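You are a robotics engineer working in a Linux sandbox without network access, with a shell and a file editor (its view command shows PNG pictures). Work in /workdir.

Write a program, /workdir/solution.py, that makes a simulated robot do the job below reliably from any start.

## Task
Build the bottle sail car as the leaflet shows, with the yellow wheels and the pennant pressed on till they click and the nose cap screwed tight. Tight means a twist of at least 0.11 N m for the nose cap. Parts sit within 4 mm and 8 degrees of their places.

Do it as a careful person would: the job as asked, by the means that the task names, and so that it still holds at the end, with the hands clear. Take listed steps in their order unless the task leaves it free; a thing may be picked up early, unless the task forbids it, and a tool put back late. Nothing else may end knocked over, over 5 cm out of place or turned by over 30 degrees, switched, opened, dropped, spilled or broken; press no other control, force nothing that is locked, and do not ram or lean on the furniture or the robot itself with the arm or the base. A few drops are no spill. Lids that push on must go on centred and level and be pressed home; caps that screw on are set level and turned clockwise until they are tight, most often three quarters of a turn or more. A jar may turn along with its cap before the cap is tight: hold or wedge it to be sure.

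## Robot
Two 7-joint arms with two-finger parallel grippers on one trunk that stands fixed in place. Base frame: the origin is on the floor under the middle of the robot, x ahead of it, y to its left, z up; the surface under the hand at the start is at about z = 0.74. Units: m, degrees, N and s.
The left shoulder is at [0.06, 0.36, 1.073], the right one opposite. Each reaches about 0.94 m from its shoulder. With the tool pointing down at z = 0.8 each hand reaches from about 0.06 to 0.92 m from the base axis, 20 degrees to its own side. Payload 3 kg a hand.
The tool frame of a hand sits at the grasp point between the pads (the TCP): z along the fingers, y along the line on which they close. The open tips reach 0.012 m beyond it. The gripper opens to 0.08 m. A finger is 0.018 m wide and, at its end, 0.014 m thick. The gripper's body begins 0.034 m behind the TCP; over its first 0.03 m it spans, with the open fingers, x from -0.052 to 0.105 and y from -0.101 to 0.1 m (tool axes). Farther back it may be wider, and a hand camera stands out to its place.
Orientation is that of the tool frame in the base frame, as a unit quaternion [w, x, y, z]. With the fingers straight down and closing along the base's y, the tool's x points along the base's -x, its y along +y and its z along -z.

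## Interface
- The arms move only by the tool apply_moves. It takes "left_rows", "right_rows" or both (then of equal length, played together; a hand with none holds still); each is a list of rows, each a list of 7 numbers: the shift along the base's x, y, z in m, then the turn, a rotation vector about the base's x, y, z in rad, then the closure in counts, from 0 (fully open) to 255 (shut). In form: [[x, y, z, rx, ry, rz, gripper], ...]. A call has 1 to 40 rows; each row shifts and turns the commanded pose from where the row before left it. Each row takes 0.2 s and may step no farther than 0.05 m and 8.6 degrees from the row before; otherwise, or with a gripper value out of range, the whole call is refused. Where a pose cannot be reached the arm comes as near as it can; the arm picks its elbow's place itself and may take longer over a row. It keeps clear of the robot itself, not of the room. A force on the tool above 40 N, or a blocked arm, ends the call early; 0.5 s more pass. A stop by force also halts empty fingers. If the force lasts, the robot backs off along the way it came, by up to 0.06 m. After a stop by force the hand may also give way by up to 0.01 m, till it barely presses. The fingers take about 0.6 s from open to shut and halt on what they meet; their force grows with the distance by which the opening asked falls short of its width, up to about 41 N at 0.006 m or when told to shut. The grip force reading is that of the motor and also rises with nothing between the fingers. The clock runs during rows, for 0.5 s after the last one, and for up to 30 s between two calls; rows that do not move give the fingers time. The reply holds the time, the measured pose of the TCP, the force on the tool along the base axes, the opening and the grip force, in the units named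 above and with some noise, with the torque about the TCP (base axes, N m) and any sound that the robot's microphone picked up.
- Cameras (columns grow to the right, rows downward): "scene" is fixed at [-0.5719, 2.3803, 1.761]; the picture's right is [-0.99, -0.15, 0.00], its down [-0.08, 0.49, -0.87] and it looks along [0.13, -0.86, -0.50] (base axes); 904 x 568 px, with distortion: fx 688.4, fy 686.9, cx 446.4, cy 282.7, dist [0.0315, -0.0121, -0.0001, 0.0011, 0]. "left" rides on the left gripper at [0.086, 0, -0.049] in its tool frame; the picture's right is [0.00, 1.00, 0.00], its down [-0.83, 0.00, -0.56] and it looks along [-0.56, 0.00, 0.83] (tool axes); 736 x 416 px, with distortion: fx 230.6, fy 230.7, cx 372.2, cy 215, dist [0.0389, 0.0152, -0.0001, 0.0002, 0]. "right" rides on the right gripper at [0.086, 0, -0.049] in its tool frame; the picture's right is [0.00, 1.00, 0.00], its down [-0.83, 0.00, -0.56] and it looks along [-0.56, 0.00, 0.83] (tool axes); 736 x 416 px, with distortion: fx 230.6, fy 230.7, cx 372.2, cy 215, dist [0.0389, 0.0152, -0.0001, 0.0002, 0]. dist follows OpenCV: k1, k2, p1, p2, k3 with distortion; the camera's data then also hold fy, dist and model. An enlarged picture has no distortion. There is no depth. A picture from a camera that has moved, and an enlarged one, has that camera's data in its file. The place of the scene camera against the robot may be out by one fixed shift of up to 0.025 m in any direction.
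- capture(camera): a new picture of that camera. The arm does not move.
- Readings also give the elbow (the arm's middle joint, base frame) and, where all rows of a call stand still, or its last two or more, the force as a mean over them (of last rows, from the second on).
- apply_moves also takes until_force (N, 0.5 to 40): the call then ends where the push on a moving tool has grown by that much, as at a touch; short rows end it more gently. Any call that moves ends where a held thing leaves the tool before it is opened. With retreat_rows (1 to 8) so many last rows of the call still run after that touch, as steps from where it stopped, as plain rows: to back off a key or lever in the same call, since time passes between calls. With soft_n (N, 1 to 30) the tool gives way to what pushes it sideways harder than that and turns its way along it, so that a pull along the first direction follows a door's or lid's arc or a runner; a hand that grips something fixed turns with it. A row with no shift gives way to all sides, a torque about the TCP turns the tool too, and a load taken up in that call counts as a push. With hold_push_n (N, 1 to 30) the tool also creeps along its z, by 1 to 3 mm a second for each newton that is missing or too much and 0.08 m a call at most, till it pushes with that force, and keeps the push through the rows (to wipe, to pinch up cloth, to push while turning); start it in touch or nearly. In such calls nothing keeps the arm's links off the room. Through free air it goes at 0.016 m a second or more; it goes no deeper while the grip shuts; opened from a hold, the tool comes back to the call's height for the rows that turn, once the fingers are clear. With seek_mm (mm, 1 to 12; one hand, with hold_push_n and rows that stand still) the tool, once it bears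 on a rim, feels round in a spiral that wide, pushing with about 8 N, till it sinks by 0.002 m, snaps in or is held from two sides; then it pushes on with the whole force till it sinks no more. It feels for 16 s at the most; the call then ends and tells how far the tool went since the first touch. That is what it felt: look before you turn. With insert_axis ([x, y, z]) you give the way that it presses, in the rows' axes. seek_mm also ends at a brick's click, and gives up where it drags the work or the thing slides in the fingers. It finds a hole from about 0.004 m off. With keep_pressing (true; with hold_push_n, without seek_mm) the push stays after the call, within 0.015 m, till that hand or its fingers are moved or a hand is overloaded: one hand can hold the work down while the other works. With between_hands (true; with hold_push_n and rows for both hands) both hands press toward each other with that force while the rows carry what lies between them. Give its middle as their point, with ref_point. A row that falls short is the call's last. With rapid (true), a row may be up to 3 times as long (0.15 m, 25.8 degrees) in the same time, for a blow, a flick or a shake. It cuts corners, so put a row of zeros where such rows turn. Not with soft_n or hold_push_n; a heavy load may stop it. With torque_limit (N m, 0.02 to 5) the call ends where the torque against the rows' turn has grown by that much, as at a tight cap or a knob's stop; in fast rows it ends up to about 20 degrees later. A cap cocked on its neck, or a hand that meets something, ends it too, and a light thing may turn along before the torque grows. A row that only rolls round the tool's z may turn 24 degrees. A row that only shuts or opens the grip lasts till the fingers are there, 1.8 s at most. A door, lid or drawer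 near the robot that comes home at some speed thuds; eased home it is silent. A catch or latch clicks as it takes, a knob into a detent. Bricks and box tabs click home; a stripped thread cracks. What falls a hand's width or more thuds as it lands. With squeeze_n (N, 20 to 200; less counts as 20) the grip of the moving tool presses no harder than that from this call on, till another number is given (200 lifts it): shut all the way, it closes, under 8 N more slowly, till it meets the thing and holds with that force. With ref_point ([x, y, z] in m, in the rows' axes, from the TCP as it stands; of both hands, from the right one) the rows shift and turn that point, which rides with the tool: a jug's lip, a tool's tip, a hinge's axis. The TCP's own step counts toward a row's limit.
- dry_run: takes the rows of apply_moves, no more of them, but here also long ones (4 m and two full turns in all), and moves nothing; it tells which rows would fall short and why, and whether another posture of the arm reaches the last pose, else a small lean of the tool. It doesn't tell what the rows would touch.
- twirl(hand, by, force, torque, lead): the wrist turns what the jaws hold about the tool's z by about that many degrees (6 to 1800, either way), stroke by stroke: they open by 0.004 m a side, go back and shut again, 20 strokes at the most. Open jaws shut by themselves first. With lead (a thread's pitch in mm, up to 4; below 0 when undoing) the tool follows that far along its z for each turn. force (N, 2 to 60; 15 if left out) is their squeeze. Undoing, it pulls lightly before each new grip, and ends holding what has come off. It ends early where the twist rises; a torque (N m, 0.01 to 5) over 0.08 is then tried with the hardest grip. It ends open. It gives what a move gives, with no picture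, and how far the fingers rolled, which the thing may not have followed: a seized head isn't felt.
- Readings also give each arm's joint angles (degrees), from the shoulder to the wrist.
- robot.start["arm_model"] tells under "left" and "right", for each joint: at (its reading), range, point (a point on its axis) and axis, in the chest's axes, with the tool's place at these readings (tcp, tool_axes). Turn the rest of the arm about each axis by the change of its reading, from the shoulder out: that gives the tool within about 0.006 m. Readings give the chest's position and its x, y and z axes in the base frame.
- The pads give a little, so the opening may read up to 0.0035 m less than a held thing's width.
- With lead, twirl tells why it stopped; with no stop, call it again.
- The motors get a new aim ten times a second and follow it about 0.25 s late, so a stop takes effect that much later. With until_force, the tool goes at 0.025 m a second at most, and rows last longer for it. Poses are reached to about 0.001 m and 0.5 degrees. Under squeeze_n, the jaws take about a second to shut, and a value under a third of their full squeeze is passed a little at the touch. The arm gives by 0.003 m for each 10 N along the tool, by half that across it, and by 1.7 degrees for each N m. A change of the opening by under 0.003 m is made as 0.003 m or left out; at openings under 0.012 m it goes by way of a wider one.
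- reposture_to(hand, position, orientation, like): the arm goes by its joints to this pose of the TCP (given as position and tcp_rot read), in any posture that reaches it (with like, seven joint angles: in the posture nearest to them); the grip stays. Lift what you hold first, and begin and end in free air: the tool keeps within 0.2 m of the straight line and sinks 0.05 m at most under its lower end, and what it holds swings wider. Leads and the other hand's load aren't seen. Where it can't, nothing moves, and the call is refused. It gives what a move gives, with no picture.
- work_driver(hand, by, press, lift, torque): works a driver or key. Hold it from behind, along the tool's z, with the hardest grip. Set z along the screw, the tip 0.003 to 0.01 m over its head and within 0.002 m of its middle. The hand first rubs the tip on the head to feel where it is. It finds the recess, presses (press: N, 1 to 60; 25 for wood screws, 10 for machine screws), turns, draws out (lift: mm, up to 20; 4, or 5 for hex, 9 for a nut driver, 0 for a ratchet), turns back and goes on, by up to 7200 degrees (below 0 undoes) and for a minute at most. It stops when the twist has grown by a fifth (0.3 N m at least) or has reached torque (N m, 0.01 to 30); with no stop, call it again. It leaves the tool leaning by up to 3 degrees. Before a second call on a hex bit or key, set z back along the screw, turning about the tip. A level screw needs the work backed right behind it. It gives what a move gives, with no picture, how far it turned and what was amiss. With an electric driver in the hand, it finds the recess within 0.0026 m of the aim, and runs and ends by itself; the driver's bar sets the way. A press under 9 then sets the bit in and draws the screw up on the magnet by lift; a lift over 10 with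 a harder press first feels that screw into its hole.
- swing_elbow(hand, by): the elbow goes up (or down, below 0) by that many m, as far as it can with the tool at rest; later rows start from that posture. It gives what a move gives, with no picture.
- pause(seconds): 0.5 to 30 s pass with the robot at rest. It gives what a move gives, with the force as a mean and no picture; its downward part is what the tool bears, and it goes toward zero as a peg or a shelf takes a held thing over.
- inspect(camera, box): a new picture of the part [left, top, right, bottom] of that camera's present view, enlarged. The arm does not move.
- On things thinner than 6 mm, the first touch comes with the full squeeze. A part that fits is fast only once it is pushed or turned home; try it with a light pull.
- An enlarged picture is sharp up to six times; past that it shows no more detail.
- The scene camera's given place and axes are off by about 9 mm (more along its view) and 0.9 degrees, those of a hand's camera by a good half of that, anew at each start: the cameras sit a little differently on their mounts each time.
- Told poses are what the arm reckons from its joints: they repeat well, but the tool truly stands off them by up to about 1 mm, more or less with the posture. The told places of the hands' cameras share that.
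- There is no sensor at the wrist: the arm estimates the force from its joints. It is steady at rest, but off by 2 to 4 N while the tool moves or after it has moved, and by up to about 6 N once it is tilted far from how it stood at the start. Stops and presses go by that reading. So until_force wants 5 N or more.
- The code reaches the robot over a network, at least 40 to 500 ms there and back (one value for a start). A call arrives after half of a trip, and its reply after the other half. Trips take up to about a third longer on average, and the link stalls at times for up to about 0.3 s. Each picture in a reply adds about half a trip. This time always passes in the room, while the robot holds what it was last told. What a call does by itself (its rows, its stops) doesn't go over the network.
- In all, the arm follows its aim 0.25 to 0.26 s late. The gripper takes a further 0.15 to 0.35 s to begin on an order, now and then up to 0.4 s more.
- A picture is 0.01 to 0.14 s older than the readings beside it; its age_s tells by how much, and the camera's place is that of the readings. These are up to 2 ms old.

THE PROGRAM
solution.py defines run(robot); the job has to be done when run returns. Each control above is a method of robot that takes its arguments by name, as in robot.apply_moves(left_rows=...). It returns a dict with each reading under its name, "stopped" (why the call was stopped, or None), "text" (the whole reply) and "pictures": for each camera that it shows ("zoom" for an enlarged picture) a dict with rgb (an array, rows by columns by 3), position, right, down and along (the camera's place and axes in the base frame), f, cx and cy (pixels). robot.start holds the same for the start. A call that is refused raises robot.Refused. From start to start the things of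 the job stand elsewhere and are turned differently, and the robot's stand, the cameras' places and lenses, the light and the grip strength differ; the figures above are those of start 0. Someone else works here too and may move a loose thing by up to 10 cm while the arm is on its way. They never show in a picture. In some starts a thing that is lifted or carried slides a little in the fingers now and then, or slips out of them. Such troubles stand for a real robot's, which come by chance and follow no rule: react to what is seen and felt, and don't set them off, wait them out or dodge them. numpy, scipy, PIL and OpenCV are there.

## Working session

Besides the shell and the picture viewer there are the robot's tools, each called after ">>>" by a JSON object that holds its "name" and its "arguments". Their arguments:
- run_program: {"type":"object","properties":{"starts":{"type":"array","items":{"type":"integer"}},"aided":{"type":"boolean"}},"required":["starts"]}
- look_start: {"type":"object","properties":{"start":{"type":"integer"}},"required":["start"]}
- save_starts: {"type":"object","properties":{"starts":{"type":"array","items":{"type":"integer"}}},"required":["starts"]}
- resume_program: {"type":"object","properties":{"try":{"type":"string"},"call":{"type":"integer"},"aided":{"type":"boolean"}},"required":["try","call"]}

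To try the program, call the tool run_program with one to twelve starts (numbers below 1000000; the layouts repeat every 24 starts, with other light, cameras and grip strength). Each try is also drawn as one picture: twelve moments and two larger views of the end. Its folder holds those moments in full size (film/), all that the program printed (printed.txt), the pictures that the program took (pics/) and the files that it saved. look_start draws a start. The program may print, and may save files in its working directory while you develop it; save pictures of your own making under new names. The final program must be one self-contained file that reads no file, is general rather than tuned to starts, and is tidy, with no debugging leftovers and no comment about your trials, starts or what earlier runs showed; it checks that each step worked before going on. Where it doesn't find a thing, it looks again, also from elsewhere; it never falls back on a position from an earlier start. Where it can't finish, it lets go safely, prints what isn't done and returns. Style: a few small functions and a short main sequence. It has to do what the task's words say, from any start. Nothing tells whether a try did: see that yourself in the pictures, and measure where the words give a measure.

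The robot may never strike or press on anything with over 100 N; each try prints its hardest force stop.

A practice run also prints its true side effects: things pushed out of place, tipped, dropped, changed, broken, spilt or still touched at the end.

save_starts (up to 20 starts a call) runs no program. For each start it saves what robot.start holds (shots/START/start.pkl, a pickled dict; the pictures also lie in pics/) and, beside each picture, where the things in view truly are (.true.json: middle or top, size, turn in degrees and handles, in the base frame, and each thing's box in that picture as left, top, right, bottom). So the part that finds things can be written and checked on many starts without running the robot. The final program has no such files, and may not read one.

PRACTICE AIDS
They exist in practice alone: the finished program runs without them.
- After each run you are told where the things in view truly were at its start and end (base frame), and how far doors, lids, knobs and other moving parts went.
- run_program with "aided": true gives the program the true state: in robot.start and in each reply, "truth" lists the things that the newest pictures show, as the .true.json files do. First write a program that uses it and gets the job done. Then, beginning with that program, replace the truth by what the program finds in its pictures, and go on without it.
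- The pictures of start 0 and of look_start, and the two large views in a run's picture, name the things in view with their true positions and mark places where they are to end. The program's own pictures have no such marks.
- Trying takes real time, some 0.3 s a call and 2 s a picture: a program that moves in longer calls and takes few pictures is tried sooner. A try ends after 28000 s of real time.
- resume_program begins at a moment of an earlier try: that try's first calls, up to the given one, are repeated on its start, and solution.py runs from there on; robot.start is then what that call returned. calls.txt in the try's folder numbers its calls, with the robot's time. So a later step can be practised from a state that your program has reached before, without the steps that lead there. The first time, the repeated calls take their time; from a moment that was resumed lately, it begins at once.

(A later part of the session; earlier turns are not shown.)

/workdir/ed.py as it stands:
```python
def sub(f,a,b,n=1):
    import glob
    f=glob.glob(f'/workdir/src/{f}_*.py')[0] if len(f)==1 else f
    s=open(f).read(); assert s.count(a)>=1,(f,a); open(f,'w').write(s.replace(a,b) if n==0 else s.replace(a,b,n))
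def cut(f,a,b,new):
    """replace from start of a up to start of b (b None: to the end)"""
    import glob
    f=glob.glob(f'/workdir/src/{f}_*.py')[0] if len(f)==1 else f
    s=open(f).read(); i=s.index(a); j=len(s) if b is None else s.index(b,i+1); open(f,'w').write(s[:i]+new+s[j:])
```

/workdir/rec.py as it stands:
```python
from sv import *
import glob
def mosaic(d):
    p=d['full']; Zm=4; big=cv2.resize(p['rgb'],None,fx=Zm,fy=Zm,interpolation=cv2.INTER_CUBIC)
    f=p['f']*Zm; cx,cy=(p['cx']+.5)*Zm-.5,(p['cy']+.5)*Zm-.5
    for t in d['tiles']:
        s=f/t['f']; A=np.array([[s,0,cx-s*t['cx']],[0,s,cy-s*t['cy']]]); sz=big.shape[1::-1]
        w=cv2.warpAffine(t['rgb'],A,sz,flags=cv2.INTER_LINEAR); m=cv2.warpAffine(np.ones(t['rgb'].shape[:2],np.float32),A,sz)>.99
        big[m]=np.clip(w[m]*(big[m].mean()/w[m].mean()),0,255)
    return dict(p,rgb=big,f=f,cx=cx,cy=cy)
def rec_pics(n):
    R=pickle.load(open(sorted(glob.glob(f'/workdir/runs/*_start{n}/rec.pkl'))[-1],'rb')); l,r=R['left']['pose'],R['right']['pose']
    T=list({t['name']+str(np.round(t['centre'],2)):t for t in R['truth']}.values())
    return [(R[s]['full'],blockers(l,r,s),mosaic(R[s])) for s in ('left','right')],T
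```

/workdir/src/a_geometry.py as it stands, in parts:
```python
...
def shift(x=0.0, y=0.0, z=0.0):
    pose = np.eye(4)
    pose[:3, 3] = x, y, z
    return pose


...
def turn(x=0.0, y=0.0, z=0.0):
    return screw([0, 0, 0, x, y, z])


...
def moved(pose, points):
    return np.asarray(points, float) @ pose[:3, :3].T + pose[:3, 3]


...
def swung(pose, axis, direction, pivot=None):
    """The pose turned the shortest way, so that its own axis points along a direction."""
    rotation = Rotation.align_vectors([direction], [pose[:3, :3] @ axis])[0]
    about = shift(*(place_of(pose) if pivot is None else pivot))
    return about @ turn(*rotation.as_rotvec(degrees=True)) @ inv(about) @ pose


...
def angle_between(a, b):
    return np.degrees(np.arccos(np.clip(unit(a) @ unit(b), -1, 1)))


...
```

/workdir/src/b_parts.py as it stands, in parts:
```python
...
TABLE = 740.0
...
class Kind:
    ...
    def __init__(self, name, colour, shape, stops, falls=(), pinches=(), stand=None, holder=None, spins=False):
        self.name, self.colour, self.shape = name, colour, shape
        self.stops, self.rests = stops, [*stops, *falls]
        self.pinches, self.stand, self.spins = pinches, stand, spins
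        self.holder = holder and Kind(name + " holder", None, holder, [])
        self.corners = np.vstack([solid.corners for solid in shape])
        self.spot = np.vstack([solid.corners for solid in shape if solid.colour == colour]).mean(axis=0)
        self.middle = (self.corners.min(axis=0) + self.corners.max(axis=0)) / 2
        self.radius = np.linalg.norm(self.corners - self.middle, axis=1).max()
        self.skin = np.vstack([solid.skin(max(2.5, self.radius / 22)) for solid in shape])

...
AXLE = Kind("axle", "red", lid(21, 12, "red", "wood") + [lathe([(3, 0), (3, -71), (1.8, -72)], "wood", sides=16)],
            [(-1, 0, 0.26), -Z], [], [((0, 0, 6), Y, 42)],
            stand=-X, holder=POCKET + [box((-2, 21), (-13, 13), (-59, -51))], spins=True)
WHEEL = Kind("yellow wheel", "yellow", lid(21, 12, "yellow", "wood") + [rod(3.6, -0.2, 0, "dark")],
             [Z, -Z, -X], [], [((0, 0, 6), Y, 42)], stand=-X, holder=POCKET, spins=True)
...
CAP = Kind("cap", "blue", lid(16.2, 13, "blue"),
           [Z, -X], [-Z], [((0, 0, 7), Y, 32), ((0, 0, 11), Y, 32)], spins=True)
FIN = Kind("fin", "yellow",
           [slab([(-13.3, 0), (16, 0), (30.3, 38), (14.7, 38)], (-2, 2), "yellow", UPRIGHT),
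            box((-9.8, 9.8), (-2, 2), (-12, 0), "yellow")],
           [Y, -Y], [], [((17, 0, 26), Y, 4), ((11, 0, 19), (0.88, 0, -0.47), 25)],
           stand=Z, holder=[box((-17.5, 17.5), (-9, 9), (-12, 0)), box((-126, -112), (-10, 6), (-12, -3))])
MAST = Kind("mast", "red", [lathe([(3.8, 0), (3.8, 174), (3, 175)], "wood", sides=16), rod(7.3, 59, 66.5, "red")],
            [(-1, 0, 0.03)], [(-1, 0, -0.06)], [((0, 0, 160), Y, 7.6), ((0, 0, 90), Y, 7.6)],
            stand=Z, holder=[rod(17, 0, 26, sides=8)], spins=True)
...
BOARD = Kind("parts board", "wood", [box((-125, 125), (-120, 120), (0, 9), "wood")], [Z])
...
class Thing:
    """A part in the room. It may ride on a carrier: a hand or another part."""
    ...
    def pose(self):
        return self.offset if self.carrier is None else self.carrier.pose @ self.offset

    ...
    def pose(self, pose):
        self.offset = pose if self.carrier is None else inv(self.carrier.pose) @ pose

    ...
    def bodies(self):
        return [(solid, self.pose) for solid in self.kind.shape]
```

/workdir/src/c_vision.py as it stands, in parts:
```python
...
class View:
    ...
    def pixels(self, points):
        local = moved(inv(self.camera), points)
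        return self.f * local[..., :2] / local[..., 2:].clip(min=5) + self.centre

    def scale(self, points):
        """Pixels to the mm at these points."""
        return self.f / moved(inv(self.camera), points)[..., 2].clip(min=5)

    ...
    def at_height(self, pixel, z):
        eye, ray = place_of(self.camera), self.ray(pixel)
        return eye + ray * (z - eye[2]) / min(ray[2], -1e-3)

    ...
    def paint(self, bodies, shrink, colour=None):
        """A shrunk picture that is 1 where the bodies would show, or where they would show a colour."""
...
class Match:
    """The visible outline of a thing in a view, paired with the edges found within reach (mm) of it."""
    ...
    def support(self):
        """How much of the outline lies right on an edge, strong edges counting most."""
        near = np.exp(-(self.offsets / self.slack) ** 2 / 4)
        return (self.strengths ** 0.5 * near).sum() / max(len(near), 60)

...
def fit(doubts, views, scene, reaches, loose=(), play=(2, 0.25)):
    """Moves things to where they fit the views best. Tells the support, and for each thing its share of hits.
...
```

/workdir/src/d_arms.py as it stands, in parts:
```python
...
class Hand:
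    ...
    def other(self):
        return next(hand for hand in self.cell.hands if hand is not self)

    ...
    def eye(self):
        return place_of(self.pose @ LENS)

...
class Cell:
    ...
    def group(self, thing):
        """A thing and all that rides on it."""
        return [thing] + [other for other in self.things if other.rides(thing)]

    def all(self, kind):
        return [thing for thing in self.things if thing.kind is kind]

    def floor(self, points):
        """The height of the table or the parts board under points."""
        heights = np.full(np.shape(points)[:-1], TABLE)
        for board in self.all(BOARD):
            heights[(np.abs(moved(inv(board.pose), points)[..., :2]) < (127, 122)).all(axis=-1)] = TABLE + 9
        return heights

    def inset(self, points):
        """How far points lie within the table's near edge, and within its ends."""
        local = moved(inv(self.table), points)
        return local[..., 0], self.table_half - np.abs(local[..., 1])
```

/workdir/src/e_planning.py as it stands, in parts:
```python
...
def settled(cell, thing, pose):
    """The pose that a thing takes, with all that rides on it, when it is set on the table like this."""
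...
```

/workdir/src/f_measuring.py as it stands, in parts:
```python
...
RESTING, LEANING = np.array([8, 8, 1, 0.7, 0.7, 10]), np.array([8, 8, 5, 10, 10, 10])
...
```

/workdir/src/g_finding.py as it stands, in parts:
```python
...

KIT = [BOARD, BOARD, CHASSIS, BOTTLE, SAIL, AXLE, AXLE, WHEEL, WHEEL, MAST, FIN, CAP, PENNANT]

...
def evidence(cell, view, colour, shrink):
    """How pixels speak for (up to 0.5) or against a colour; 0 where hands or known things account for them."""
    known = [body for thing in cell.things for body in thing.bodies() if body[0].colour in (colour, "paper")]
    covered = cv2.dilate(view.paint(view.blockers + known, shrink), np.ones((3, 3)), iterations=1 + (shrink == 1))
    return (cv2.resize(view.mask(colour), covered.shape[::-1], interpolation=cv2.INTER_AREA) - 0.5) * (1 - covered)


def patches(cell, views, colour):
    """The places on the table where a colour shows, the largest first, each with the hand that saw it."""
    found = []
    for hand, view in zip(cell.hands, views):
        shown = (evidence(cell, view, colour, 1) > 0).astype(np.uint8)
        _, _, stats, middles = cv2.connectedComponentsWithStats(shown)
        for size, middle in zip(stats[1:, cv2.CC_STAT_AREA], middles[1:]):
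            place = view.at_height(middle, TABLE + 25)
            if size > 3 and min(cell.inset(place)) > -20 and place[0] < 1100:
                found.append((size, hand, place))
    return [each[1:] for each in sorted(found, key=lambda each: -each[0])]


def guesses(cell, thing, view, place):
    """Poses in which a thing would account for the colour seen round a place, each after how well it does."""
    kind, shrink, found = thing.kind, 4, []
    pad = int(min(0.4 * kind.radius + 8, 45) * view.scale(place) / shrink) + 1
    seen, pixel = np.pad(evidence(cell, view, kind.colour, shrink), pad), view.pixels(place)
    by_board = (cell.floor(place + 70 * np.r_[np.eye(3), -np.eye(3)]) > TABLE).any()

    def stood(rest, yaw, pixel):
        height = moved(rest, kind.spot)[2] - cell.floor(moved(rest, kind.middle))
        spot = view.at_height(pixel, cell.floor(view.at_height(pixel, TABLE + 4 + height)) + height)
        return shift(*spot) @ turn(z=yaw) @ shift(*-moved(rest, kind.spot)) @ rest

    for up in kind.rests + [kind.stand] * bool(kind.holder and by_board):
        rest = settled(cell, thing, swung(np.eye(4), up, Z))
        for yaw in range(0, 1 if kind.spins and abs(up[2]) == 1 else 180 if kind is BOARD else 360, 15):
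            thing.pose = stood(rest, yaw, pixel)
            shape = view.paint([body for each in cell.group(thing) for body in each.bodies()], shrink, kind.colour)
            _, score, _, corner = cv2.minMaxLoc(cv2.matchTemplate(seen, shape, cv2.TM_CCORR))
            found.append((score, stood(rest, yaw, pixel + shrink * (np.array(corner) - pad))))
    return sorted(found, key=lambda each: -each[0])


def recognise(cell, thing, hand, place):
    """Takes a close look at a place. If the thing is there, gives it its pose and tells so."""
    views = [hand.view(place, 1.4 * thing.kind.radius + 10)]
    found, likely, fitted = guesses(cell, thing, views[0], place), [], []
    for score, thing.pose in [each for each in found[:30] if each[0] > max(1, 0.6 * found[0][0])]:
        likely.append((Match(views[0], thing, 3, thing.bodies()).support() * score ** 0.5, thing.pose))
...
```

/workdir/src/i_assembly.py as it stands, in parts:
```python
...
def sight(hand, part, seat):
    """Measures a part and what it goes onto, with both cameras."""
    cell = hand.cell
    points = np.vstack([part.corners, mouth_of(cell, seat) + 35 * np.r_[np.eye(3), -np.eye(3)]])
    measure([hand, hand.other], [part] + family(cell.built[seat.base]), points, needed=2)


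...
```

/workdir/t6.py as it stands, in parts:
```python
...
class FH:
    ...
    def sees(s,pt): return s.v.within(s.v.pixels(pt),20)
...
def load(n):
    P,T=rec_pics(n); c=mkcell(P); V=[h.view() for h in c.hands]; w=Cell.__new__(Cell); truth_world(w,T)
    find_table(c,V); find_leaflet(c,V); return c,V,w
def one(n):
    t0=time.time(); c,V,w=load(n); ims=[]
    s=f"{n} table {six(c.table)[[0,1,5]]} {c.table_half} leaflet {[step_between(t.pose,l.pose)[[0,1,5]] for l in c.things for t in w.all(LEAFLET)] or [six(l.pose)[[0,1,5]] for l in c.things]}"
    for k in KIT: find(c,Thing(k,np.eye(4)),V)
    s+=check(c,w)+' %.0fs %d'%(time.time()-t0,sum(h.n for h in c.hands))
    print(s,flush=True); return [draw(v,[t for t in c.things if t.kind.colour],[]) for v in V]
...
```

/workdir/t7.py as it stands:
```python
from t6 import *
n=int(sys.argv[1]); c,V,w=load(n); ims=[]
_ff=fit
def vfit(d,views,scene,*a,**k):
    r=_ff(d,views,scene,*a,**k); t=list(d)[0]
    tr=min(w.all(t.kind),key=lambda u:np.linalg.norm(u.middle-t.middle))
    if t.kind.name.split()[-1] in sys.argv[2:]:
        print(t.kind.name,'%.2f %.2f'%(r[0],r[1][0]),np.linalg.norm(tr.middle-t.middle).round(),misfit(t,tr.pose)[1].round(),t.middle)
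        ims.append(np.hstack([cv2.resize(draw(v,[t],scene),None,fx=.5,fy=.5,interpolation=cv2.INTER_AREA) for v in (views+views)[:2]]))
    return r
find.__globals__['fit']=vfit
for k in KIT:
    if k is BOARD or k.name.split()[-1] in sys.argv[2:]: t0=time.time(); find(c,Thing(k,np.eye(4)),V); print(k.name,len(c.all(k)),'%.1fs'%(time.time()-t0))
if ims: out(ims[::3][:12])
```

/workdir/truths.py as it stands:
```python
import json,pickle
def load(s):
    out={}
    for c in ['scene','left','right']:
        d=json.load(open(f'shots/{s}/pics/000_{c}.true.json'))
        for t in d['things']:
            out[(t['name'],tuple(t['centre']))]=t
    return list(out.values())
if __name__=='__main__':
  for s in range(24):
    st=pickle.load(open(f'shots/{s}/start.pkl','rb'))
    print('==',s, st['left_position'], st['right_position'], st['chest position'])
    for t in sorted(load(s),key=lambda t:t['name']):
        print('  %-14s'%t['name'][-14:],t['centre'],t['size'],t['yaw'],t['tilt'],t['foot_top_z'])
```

View /tmp/m.png

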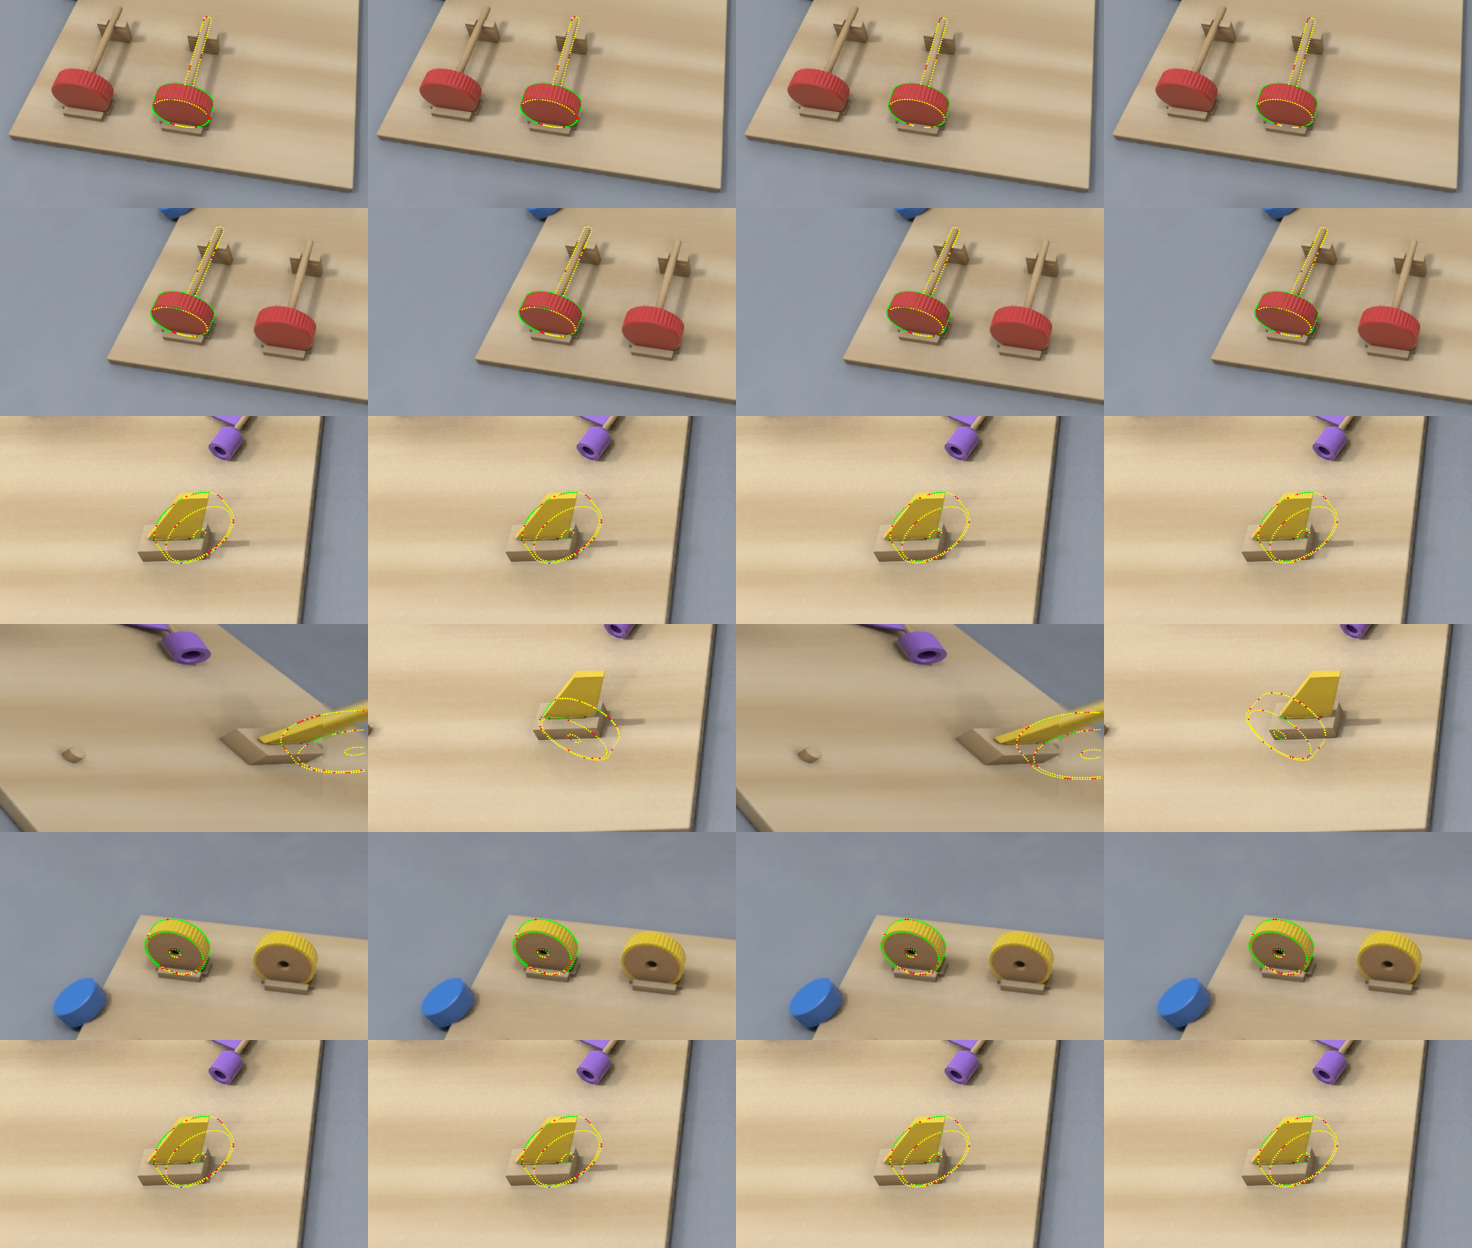

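```bash
cd /workdir && python - <<'E'
import truths
for s in range(24):
    print(s,[(t['name'][-7:],t['tilt'],round(t['centre'][2]*1000)) for t in truths.load(s) if any(k in t['name'] for k in('nose','pennant','bottle'))])
from ed import *
cut('g','def patches',None,'''def patches(cell, views, colour):
    """The places on the table where a colour shows, the largest first, each with the hand that saw it."""
    found = []
    for hand, view in zip(cell.hands, views):
        shown = (evidence(cell, view, colour, 1) > 0).astype(np.uint8)
        _, _, stats, middles = cv2.connectedComponentsWithStats(shown)
        for size, middle in zip(stats[1:, cv2.CC_STAT_AREA], middles[1:]):
            place = view.at_height(middle, TABLE + 40)
            if size > 3 and min(cell.inset(place)) > -20 and place[0] < 1100:
                found.append((size, hand, place))
    return [each[1:] for each in sorted(found, key=lambda each: -each[0])]


def guesses(cell, thing, view, place):
    """The likeliest poses in which a thing would account for the colour seen round a place, with their odds."""
    kind, shrink, found = thing.kind, 4, []
    pad = int(min(0.4 * kind.radius + 8, 45) * view.scale(place) / shrink) + 1
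    seen, pixel = np.pad(evidence(cell, view, kind.colour, shrink), pad), view.pixels(place)

    def stood(rest, yaw, pixel):
        height = moved(rest, kind.spot)[2] - cell.floor(moved(rest, kind.middle))
        spot = view.at_height(pixel, cell.floor(view.at_height(pixel, TABLE + 4 + height)) + height)
        return shift(*spot) @ turn(z=yaw) @ shift(*-moved(rest, kind.spot)) @ rest

    for up, odds in kind.rests:
        rest = settled(cell, thing, swung(np.eye(4), up, Z))
        for yaw in range(0, 1 if kind.spins and abs(up[2]) == 1 else 180 if kind is BOARD else 360, 15):
            thing.pose = stood(rest, yaw, pixel)
            shape = view.paint([body for each in cell.group(thing) for body in each.bodies()], shrink, kind.colour)
            _, overlap, _, corner = cv2.minMaxLoc(cv2.matchTemplate(seen, shape, cv2.TM_CCORR))
            thing.pose = stood(rest, yaw, pixel + shrink * (np.array(corner) - pad))
            if overlap > 1 and min(cell.inset(thing.middle)) > 0 and (up is not kind.stand or on_board(cell, thing)):
                found.append((overlap * odds, odds, thing.pose))
    likely = []
    for overlap, odds, thing.pose in sorted(found, key=lambda each: -each[0])[:30]:
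        likely.append((overlap * odds * Match(view, thing, 3, thing.bodies()).support() ** 2, odds, thing.pose))
    return [each[1:] for each in sorted(likely, key=lambda each: -each[0])[:4]]


def on_board(cell, thing):
    return cell.floor(thing.middle) > TABLE


def in_holder(cell, thing):
    return thing.kind.holder and on_board(cell, thing) and angle_between(thing.pose[2, :3], thing.kind.stand) < 8


def recognise(cell, thing, hand, place):
    """Takes a close look at a place. If the thing is there, gives it its pose and tells so."""
    views, fitted = [hand.view(place, 1.4 * thing.kind.radius + 15)], []
    for odds, guess in guesses(cell, thing, views[0], place):
        thing.pose = guess
        if not fitted and hand.other.sees(thing.middle):
            views.append(hand.other.view(thing.corners, 25))
        for size, favour in ((RESTING, 1), (LEANING, 0.88))[:1 if in_holder(cell, thing) else 2]:
            thing.pose = guess
            support, (score,) = fit({thing: (shift(*thing.middle), size)}, views, cell.things, (3, 10), views[1:],
                                    np.maximum(hand.play, hand.other.play))
            fitted.append((support * odds * favour, score, thing.pose))
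    _, score, thing.pose = max(fitted, key=lambda each: each[0], default=(0, 0, thing.pose))
    return score > 0.5 and all(np.linalg.norm(other.middle - thing.middle) > 25 for other in cell.all(thing.kind))


def find(cell, thing, views):
    """Looks for a thing in both hands' pictures of the table, and takes note of it and of its holder."""
    kind = thing.kind
    if any(recognise(cell, thing, hand, place) for hand, place in patches(cell, views, kind.colour)[:5]):
        cell.things.append(thing)
        if in_holder(cell, thing):
            cell.things.append(Thing(kind.holder, swung(thing.pose, kind.stand, Z)))
''')
sub('g','AXLE, AXLE, WHEEL, WHEEL, MAST, FIN, CAP','AXLE, AXLE, MAST, FIN, WHEEL, WHEEL, CAP')
sub('b','''        self.stops, self.rests = stops, [*stops, *falls]
''','''        self.stops, self.rests = stops, [(up, 0.8 if rank else 1) for rank, up in enumerate(
            [stand] * bool(holder) + stops + list(falls))]
''')
E
export OMP_NUM_THREADS=1 OPENBLAS_NUM_THREADS=1; time python t6.py 24 25 26 27 28 29 30 31 32 33
```

```text
0 [(' bottle', 0, 802), ('ose cap', 25, 753), ('pennant', 90, 754)]
1 [(' bottle', 0, 802), ('ose cap', 0, 746), ('pennant', 90, 745)]
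2 [(' bottle', 0, 811), ('ose cap', 0, 746), ('pennant', 90, 745)]
3 [(' bottle', 0, 802), ('ose cap', 0, 755), ('pennant', 113, 748)]
4 [(' bottle', 0, 802), ('ose cap', 0, 755), ('pennant', 85, 750)]
5 [(' bottle', 0, 802), ('ose cap', 0, 746), ('pennant', 90, 754)]
6 [(' bottle', 0, 802), ('ose cap', 0, 746), ('pennant', 90, 754)]
7 [(' bottle', 0, 802), ('ose cap', 0, 746), ('pennant', 90, 745)]
8 [(' bottle', 0, 802), ('ose cap', 0, 746), ('pennant', 90, 754)]
9 [(' bottle', 0, 802), ('ose cap', 0, 746), ('pennant', 90, 745)]
10 [(' bottle', 0, 811), ('ose cap', 23, 752), ('pennant', 90, 745)]
11 [(' bottle', 0, 802), ('ose cap', 0, 746), ('pennant', 90, 745)]
12 [(' bottle', 0, 802), ('ose cap', 0, 746), ('pennant', 90, 754)]
13 [(' bottle', 0, 802), ('ose cap', 0, 746), ('pennant', 90, 754)]
14 [(' bottle', 0, 802), ('ose cap', 0, 746), ('pennant', 90, 745)]
15 [(' bottle', 0, 802), ('ose cap', 0, 746), ('pennant', 90, 745)]
16 [(' bottle', 0, 802), ('ose cap', 0, 746), ('pennant', 90, 751)]
17 [(' bottle', 0, 802), ('ose cap', 0, 746), ('pennant', 90, 745)]
18 [(' bottle', 0, 811), ('ose cap', 0, 746), ('pennant', 90, 745)]
19 [(' bottle', 0, 802), ('ose cap', 0, 746), ('pennant', 82, 749)]
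20 [(' bottle', 0, 802), ('ose cap', 0, 746), ('pennant', 86, 750)]
21 [(' bottle', 0, 802), ('ose cap', 0, 746), ('pennant', 90, 745)]
22 [(' bottle', 0, 802), ('ose cap', 0, 746), ('pennant', 83, 746)]
23 [(' bottle', 0, 802), ('ose cap', 0, 746), ('pennant', 90, 745)]
24 table [438. 145.   0.] 735.0 leaflet [array([21.9,  4.4,  1. ])] mast(999,999) cap(10,24) pennant(5,12) 29s 28
25 table [488. -15.   0.] 735.0 leaflet [array([954.,  24.,   6.])] mast(999,999) cap(3,180) pennant(19,11) 34s 33
27 table [580. -10.   0.] 730.0 leaflet [array([1034.,   24.,  -12.])] pennant(6,27) 31s 30
26 table [489.6  49.3   0.5] 735.0 leaflet [array([914.,  32.,  -6.])] mast(999,999) yellow wheel(81,2) pennant(9,11) 39s 40
28 table [541.6 -49.7  -0.5] 725.0 leaflet [array([954.,  -8.,  -9.])] mast(1082,93) pennant(12,15) 34s 30
29 table [540.  45.   0.] 725.0 leaflet [array([946.,  72.,   3.])] mast(999,999) pennant(19,11) parts board(16,1) 39s 38
30 table [495.6  44.3   0.5] 730.0 leaflet [array([938.,  32.,   3.])] mast(24,1) pennant(8,11) 29s 26
31 table [534.4  45.3  -0.5] 730.0 leaflet [array([970.,  64.,   3.])] mast(999,999) yellow wheel(72,2) pennant(10,12) 40s 43
32 table [494.7  75.7  -0.5] 720.0 leaflet [array([906., 128.,  -9.])] mast(999,999) yellow wheel(66,6) pennant(16,10) parts board(25,0) 40s 38
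33 table [480.   -4.2  -0.5] 730.0 leaflet [array([930.,  16.,  -6.])] mast(999,999) pennant(7,12) 34s 33
real	3m3.952s
user	5m37.188s
sys	0m4.648s
```

```bash
cd /workdir && export OMP_NUM_THREADS=1 OPENBLAS_NUM_THREADS=1; sed -i 's/out(ims\[::3\]\[:12\])/out(ims[::int(os.environ.get("K",3))][:12])/' t7.py; K=4 python t7.py 26 axle mast fin wheel | grep -v "^axle 0\|^fin 0" | uniq | head -70
```

```text
parts board 1 1.2s
parts board 2 0.6s
axle 1 1.1s
axle 2 1.0s
mast 0.17 0.07 192.0 88.0 [ 786.1 -530.8  748.3]
mast 0.17 0.08 190.0 91.0 [ 785.2 -528.5  748.4]
mast 0.17 0.08 192.0 89.0 [ 823.9 -509.7  748.3]
mast 0.16 0.08 190.0 90.0 [ 822.2 -508.   748.6]
mast 0.21 0.13 191.0 94.0 [ 815.3 -514.5  748.9]
mast 0.22 0.13 192.0 94.0 [ 815.6 -515.2  748.4]
mast 0.16 0.07 188.0 88.0 [ 781.7 -527.   748.3]
mast 0.16 0.07 186.0 91.0 [ 781.1 -525.   748.4]
mast 0.44 0.29 130.0 93.0 [ 817.4 -373.7  749.3]
mast 0.43 0.10 123.0 92.0 [ 812.3 -373.6  753.5]
mast 0.45 0.30 133.0 88.0 [ 821.1 -373.6  748.4]
mast 0.44 0.30 127.0 87.0 [ 816.2 -373.6  753. ]
mast 0.42 0.27 99.0 94.0 [ 767.6 -374.4  749.2]
mast 0.33 0.13 91.0 95.0 [ 760.8 -374.4  754.2]
mast 0.45 0.32 130.0 93.0 [ 816.9 -373.6  749.3]
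mast 0.43 0.27 125.0 96.0 [ 813.9 -373.6  753.1]
mast 0.09 0.04 1165.0 94.0 [839.4 782.8 749. ]
mast 0.09 0.05 1169.0 100.0 [839.5 786.3 748.1]
mast 0.09 0.13 1156.0 93.0 [799.4 777.2 749. ]
mast 0.09 0.20 1154.0 91.0 [799.4 775.2 748. ]
mast 0.11 0.40 1160.0 93.0 [794.1 781.1 748.8]
mast 0.13 0.33 1161.0 87.0 [798.5 782.3 748.1]
mast 0.10 0.27 1156.0 88.0 [800.1 776.9 748.1]
mast 0.12 0.27 1157.0 83.0 [802.8 777.3 748.9]
mast 0.09 0.13 1160.0 88.0 [803.5 781.1 748.2]
mast 0.10 0.03 1160.0 88.0 [802.7 780.5 749.1]
mast 0.10 0.07 1166.0 88.0 [801.5 786.6 748.2]
mast 0.10 0.07 1165.0 88.0 [801.1 786.2 748.6]
mast 0.09 0.13 1156.0 93.0 [799.7 776.9 749. ]
mast 0.09 0.13 1155.0 94.0 [799.1 776.4 749.4]
mast 0.11 0.27 1158.0 93.0 [793.5 779.6 748.9]
mast 0.11 0.27 1160.0 90.0 [796.5 781.4 748.1]
mast 0 6.5s
fin 1 0.9s
yellow wheel 0.54 0.24 22.0 1.0 [745.  337.3 769.7]
yellow wheel 0.41 0.17 25.0 13.0 [740.  336.4 770.2]
yellow wheel 0.54 0.24 22.0 1.0 [745.  337.3 769.7]
yellow wheel 0.41 0.17 25.0 13.0 [740.  336.4 770.2]
yellow wheel 0.40 0.19 52.0 14.0 [756.4 408.4 770.3]
yellow wheel 0.37 0.17 52.0 17.0 [755.  407.6 770.5]
yellow wheel 0.40 0.19 52.0 14.0 [756.4 408.4 770.3]
yellow wheel 0.37 0.17 52.0 17.0 [755.  407.6 770.5]
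yellow wheel 0.46 0.74 81.0 2.0 [766.5 436.  769.2]
yellow wheel 0.46 0.74 81.0 2.0 [766.6 436.  769.1]
yellow wheel 0.46 0.72 81.0 2.0 [766.5 436.  769.2]
yellow wheel 1 3.7s
yellow wheel 0.54 0.24 22.0 1.0 [745.  337.3 769.7]
yellow wheel 0.41 0.17 25.0 13.0 [740.  336.4 770.2]
yellow wheel 0.54 0.24 22.0 1.0 [745.  337.3 769.7]
yellow wheel 0.41 0.17 25.0 13.0 [740.  336.4 770.2]
yellow wheel 0.63 0.47 9.0 3.0 [750.5 363.6 768.8]
yellow wheel 0.59 0.42 10.0 5.0 [750.  363.5 769.2]
yellow wheel 0.63 0.47 9.0 3.0 [750.5 363.6 768.8]
yellow wheel 0.59 0.42 10.0 5.0 [750.  363.5 769.2]
yellow wheel 0.50 0.24 53.0 1.0 [761.  408.4 770.2]
yellow wheel 0.37 0.10 44.0 10.0 [753.2 400.1 770.5]
yellow wheel 0.38 0.22 53.0 166.0 [765.6 407.7 769.8]
yellow wheel 0.58 0.23 21.0 1.0 [745.5 338.3 769.1]
yellow wheel 0.53 0.24 21.0 1.0 [745.2 337.7 769.4]
yellow wheel 0.58 0.23 21.0 1.0 [745.5 338.3 769.1]
yellow wheel 0.53 0.24 21.0 1.0 [745.2 337.7 769.4]
yellow wheel 1 6.2s
```

View /tmp/m.png

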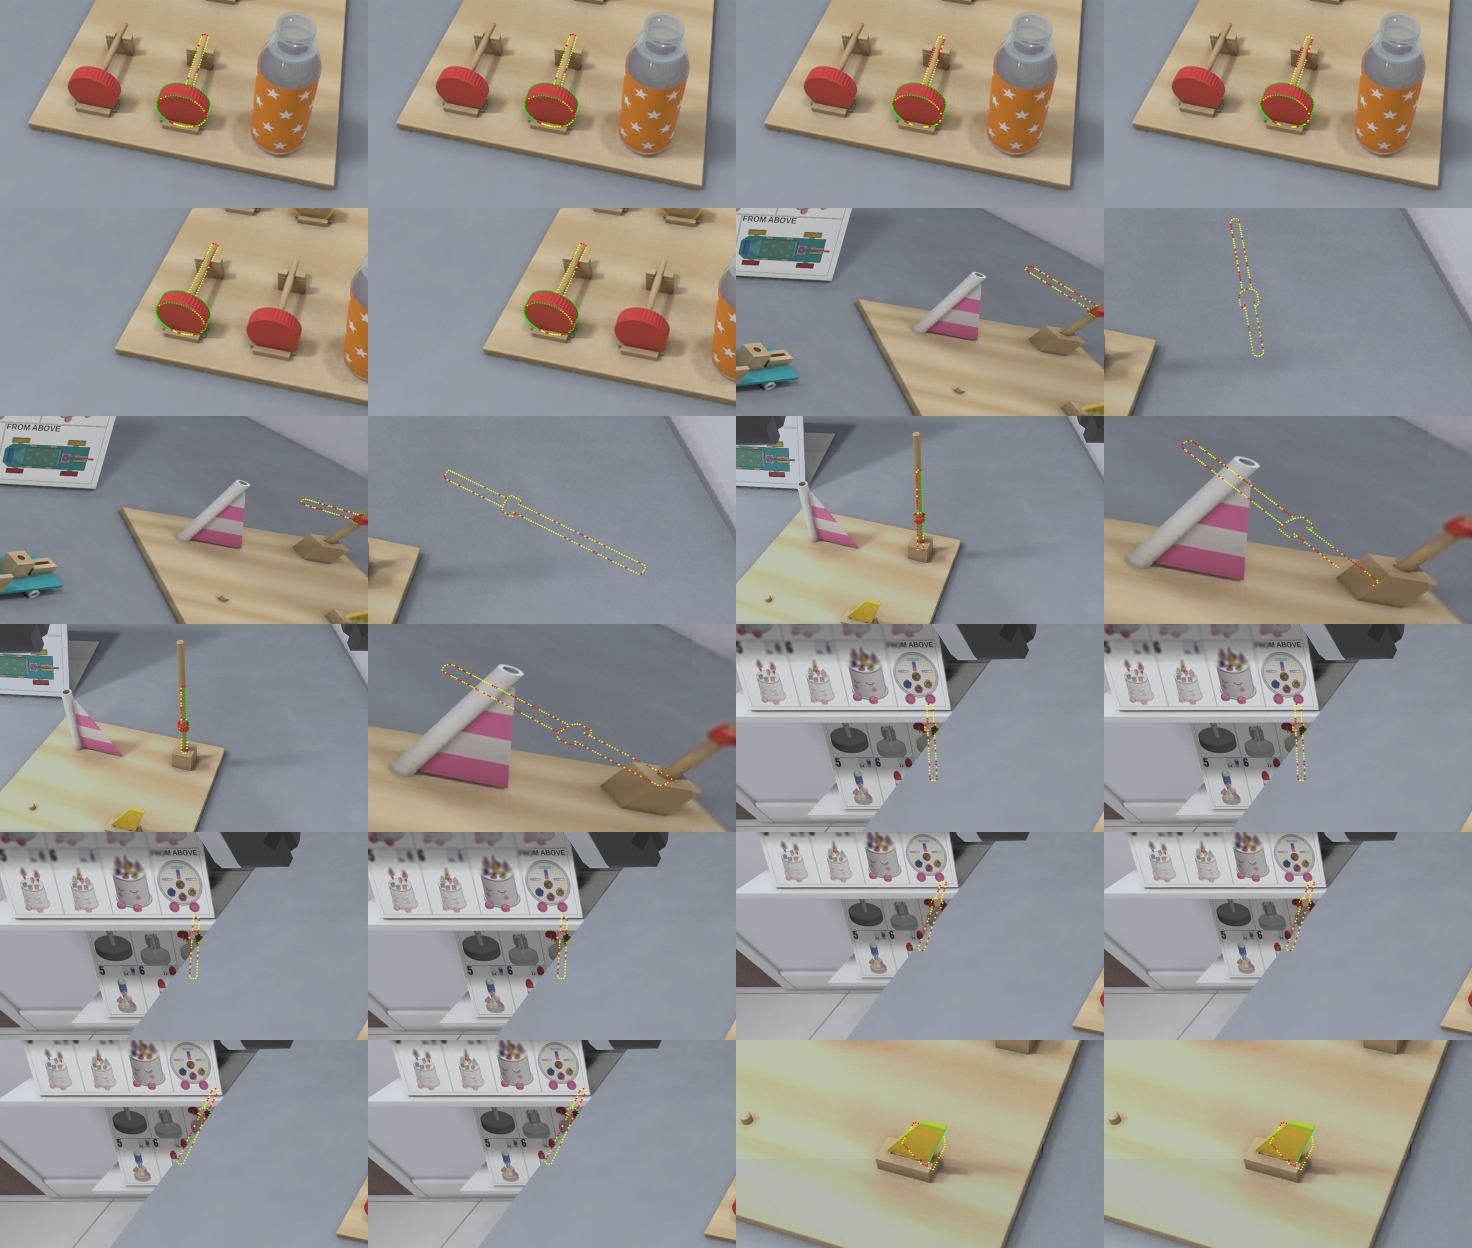

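```bash
cd /workdir && python - <<'E'
from ed import *
cut('g','def guesses',None,'''def guesses(cell, thing, up, view, place):
    """The two likeliest poses in which a thing, resting so, would account for the colour seen round a place."""
    kind, shrink, found = thing.kind, 4, []
    pad = int(min(0.4 * kind.radius + 8, 45) * view.scale(place) / shrink) + 1
    seen, pixel = np.pad(evidence(cell, view, kind.colour, shrink), pad), view.pixels(place)
    rest = settled(cell, thing, swung(np.eye(4), up, Z))
    height = moved(rest, kind.spot)[2] - cell.floor(moved(rest, kind.middle))

    def stood(yaw, pixel):
        spot = view.at_height(pixel, cell.floor(view.at_height(pixel, TABLE + 4 + height)) + height)
        return shift(*spot) @ turn(z=yaw) @ shift(*-moved(rest, kind.spot)) @ rest

    for yaw in range(0, 1 if kind.spins and abs(up[2]) == 1 else 180 if kind is BOARD else 360, 15):
        thing.pose = stood(yaw, pixel)
        shape = view.paint([body for each in cell.group(thing) for body in each.bodies()], shrink, kind.colour)
        _, overlap, _, corner = cv2.minMaxLoc(cv2.matchTemplate(seen, shape, cv2.TM_CCORR))
        thing.pose = stood(yaw, pixel + shrink * (np.array(corner) - pad))
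        if overlap > 1 and min(cell.inset(thing.middle)) > 20 and (up is not kind.stand or holder_of(cell, thing)):
            found.append((overlap * Match(view, thing, 3, thing.bodies()).support() ** 2, thing.pose))
    return sorted(found, key=lambda each: -each[0])[:2]


def holder_of(cell, thing):
    """The holder, in a list, if the thing is posed as it would stand in one."""
    kind = thing.kind
    if kind.holder and cell.floor(thing.middle) > TABLE and angle_between(thing.pose[2, :3], kind.stand) < 8:
        return [Thing(kind.holder, swung(thing.pose, kind.stand, Z))]
    return []


def agreement(view, thing, scene):
    """The share of a thing's outline that lies on edges in a view; None if too little of it is in sight."""
    hits = Match(view, thing, 1, [body for each in {thing, *scene} for body in each.bodies()]).hits()
    return hits.mean() if len(hits) >= 10 else None


def recognise(cell, thing, hand, place):
    """Takes a close look at a place. If the thing is there, gives it its pose and tells so."""
    kind, fitted = thing.kind, []
    views = [hand.view(place, 1.4 * kind.radius + 15)]
    found = [(merit * odds, odds, pose) for up, odds in kind.rests
             for merit, pose in guesses(cell, thing, up, views[0], place)]
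    for _, odds, guess in sorted(found, key=lambda each: -each[0])[:4]:
        thing.pose = guess
        holder = holder_of(cell, thing)
        if not fitted and hand.other.sees(thing.middle):
            views.append(hand.other.view(thing.corners, 30))
        for size, favour in [(RESTING, 1)] + [(LEANING, 0.88)] * (not holder):
            thing.pose = guess
            support, _ = fit({thing: (shift(*thing.middle), size)}, views, cell.things + holder, (3, 10), views[1:],
                             np.maximum(hand.play, hand.other.play))
            fitted.append((support * odds * favour, thing.pose))
    if not fitted:
        return False
    thing.pose = max(fitted, key=lambda each: each[0])[1]
    return ((agreement(views[0], thing, cell.things + holder_of(cell, thing)) or 0) > 0.55
            and all(np.linalg.norm(other.middle - thing.middle) > 30 for other in cell.all(kind)))


def find(cell, thing, views):
    """Looks for a thing in both hands' pictures of the table, and takes note of it and of its holder."""
    if any(recognise(cell, thing, hand, place) for hand, place in patches(cell, views, thing.kind.colour)[:5]):
        cell.things += [thing] + holder_of(cell, thing)
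''')
sub('g','''                found.append((size, hand, place))''','''                found.append((size * view.scale(place) ** 0.5 * hand.sees(place), hand, place))''')
E
export OMP_NUM_THREADS=1 OPENBLAS_NUM_THREADS=1; time python t6.py 24 25 26 27 28 29 30 31 32 33
```

```text
24 table [438. 145.   0.] 735.0 leaflet [array([21.9,  4.4,  1. ])] mast(999,999) cap(10,24) pennant(5,12) 34s 28
25 table [488. -15.   0.] 735.0 leaflet [array([954.,  24.,   6.])] cap(3,180) pennant(19,11) 36s 29
27 table [580. -10.   0.] 730.0 leaflet [array([1034.,   24.,  -12.])] yellow wheel(16,2) pennant(6,27) 38s 29
26 table [489.6  49.3   0.5] 735.0 leaflet [array([914.,  32.,  -6.])] mast(999,999) pennant(9,11) 42s 32
28 table [541.6 -49.7  -0.5] 725.0 leaflet [array([954.,  -8.,  -9.])] mast(999,999) pennant(11,14) 37s 33
29 table [540.  45.   0.] 725.0 leaflet [array([946.,  72.,   3.])] mast(33,0) sail(21,2) fin(26,1) pennant(13,11) 37s 32
30 table [495.6  44.3   0.5] 730.0 leaflet [array([938.,  32.,   3.])] mast(23,1) pennant(8,11) 33s 25
31 table [534.4  45.3  -0.5] 730.0 leaflet [array([970.,  64.,   3.])] yellow wheel(20,3) yellow wheel(19,3) pennant(10,12) 32s 26
32 table [494.7  75.7  -0.5] 720.0 leaflet [array([906., 128.,  -9.])] mast(999,999) pennant(16,10) parts board(25,0) 41s 29
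33 table [480.   -4.2  -0.5] 730.0 leaflet [array([930.,  16.,  -6.])] mast(999,999) fin(738,33) pennant(7,12) 41s 34
real	3m8.729s
user	5m49.916s
sys	0m9.017s
```

```bash
cd /workdir && export OMP_NUM_THREADS=1 OPENBLAS_NUM_THREADS=1; K=2 python t7.py 33 mast fin | uniq | head -70
```

```text
parts board 1 0.8s
parts board 2 0.7s
mast 0.11 0.13 773.0 93.0 [621.7 350.7 757.9]
mast 0.11 0.33 769.0 97.0 [628.3 347.8 760.4]
mast 0.09 0.13 773.0 88.0 [624.2 350.5 757.1]
mast 0.10 0.13 769.0 91.0 [628.2 347.5 757.4]
mast 0.10 0.06 753.0 93.0 [610.3 327.7 758. ]
mast 0.11 0.33 758.0 106.0 [604.3 332.  760.1]
mast 0.08 0.03 755.0 88.0 [614.7 330.6 757.2]
mast 0.14 0.11 754.0 98.0 [612.9 328.8 752.4]
mast 0.11 0.27 844.0 93.0 [640.4 424.8 757.9]
mast 0.17 0.27 841.0 102.0 [648.8 422.4 757.2]
mast 0.12 0.09 822.0 93.0 [624.6 400.8 758. ]
mast 0.13 0.12 825.0 91.0 [625.  403.2 756. ]
mast 0.12 0.05 840.0 88.0 [654.3 422.8 757.3]
mast 0.12 0.27 840.0 89.0 [653.1 422.5 758.6]
mast 0.12 0.06 835.0 88.0 [652.3 416.8 757.2]
mast 0.11 0.02 838.0 87.0 [647.3 419.6 757. ]
mast 0.42 0.28 128.0 88.0 [ 836.4 -417.9  748.3]
mast 0.43 0.31 125.0 84.0 [ 834.6 -417.7  751. ]
mast 0.38 0.15 124.0 93.0 [ 832.2 -415.7  749.1]
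mast 0.39 0.30 118.0 94.0 [ 827.3 -415.4  753. ]
mast 0.37 0.22 96.0 94.0 [ 783.1 -413.9  749.2]
mast 0.33 0.15 90.0 95.0 [ 778.1 -413.3  752.9]
mast 0.33 0.20 98.0 88.0 [ 787.  -414.2  748.3]
mast 0.33 0.15 95.0 90.0 [ 783.6 -413.9  750.7]
mast 0 6.2s
fin 0.52 0.33 738.0 33.0 [757.8 364.3 773.9]
fin 0.37 0.17 713.0 150.0 [752.4 339.5 774.8]
fin 0.44 0.19 747.0 102.0 [774.  370.2 750.9]
fin 0.46 0.21 745.0 107.0 [772.8 368.2 751.7]
fin 0.45 0.21 745.0 108.0 [774.4 367.5 750.8]
fin 0.40 0.18 740.0 99.0 [771.8 363.  753.1]
fin 1 2.0s
```

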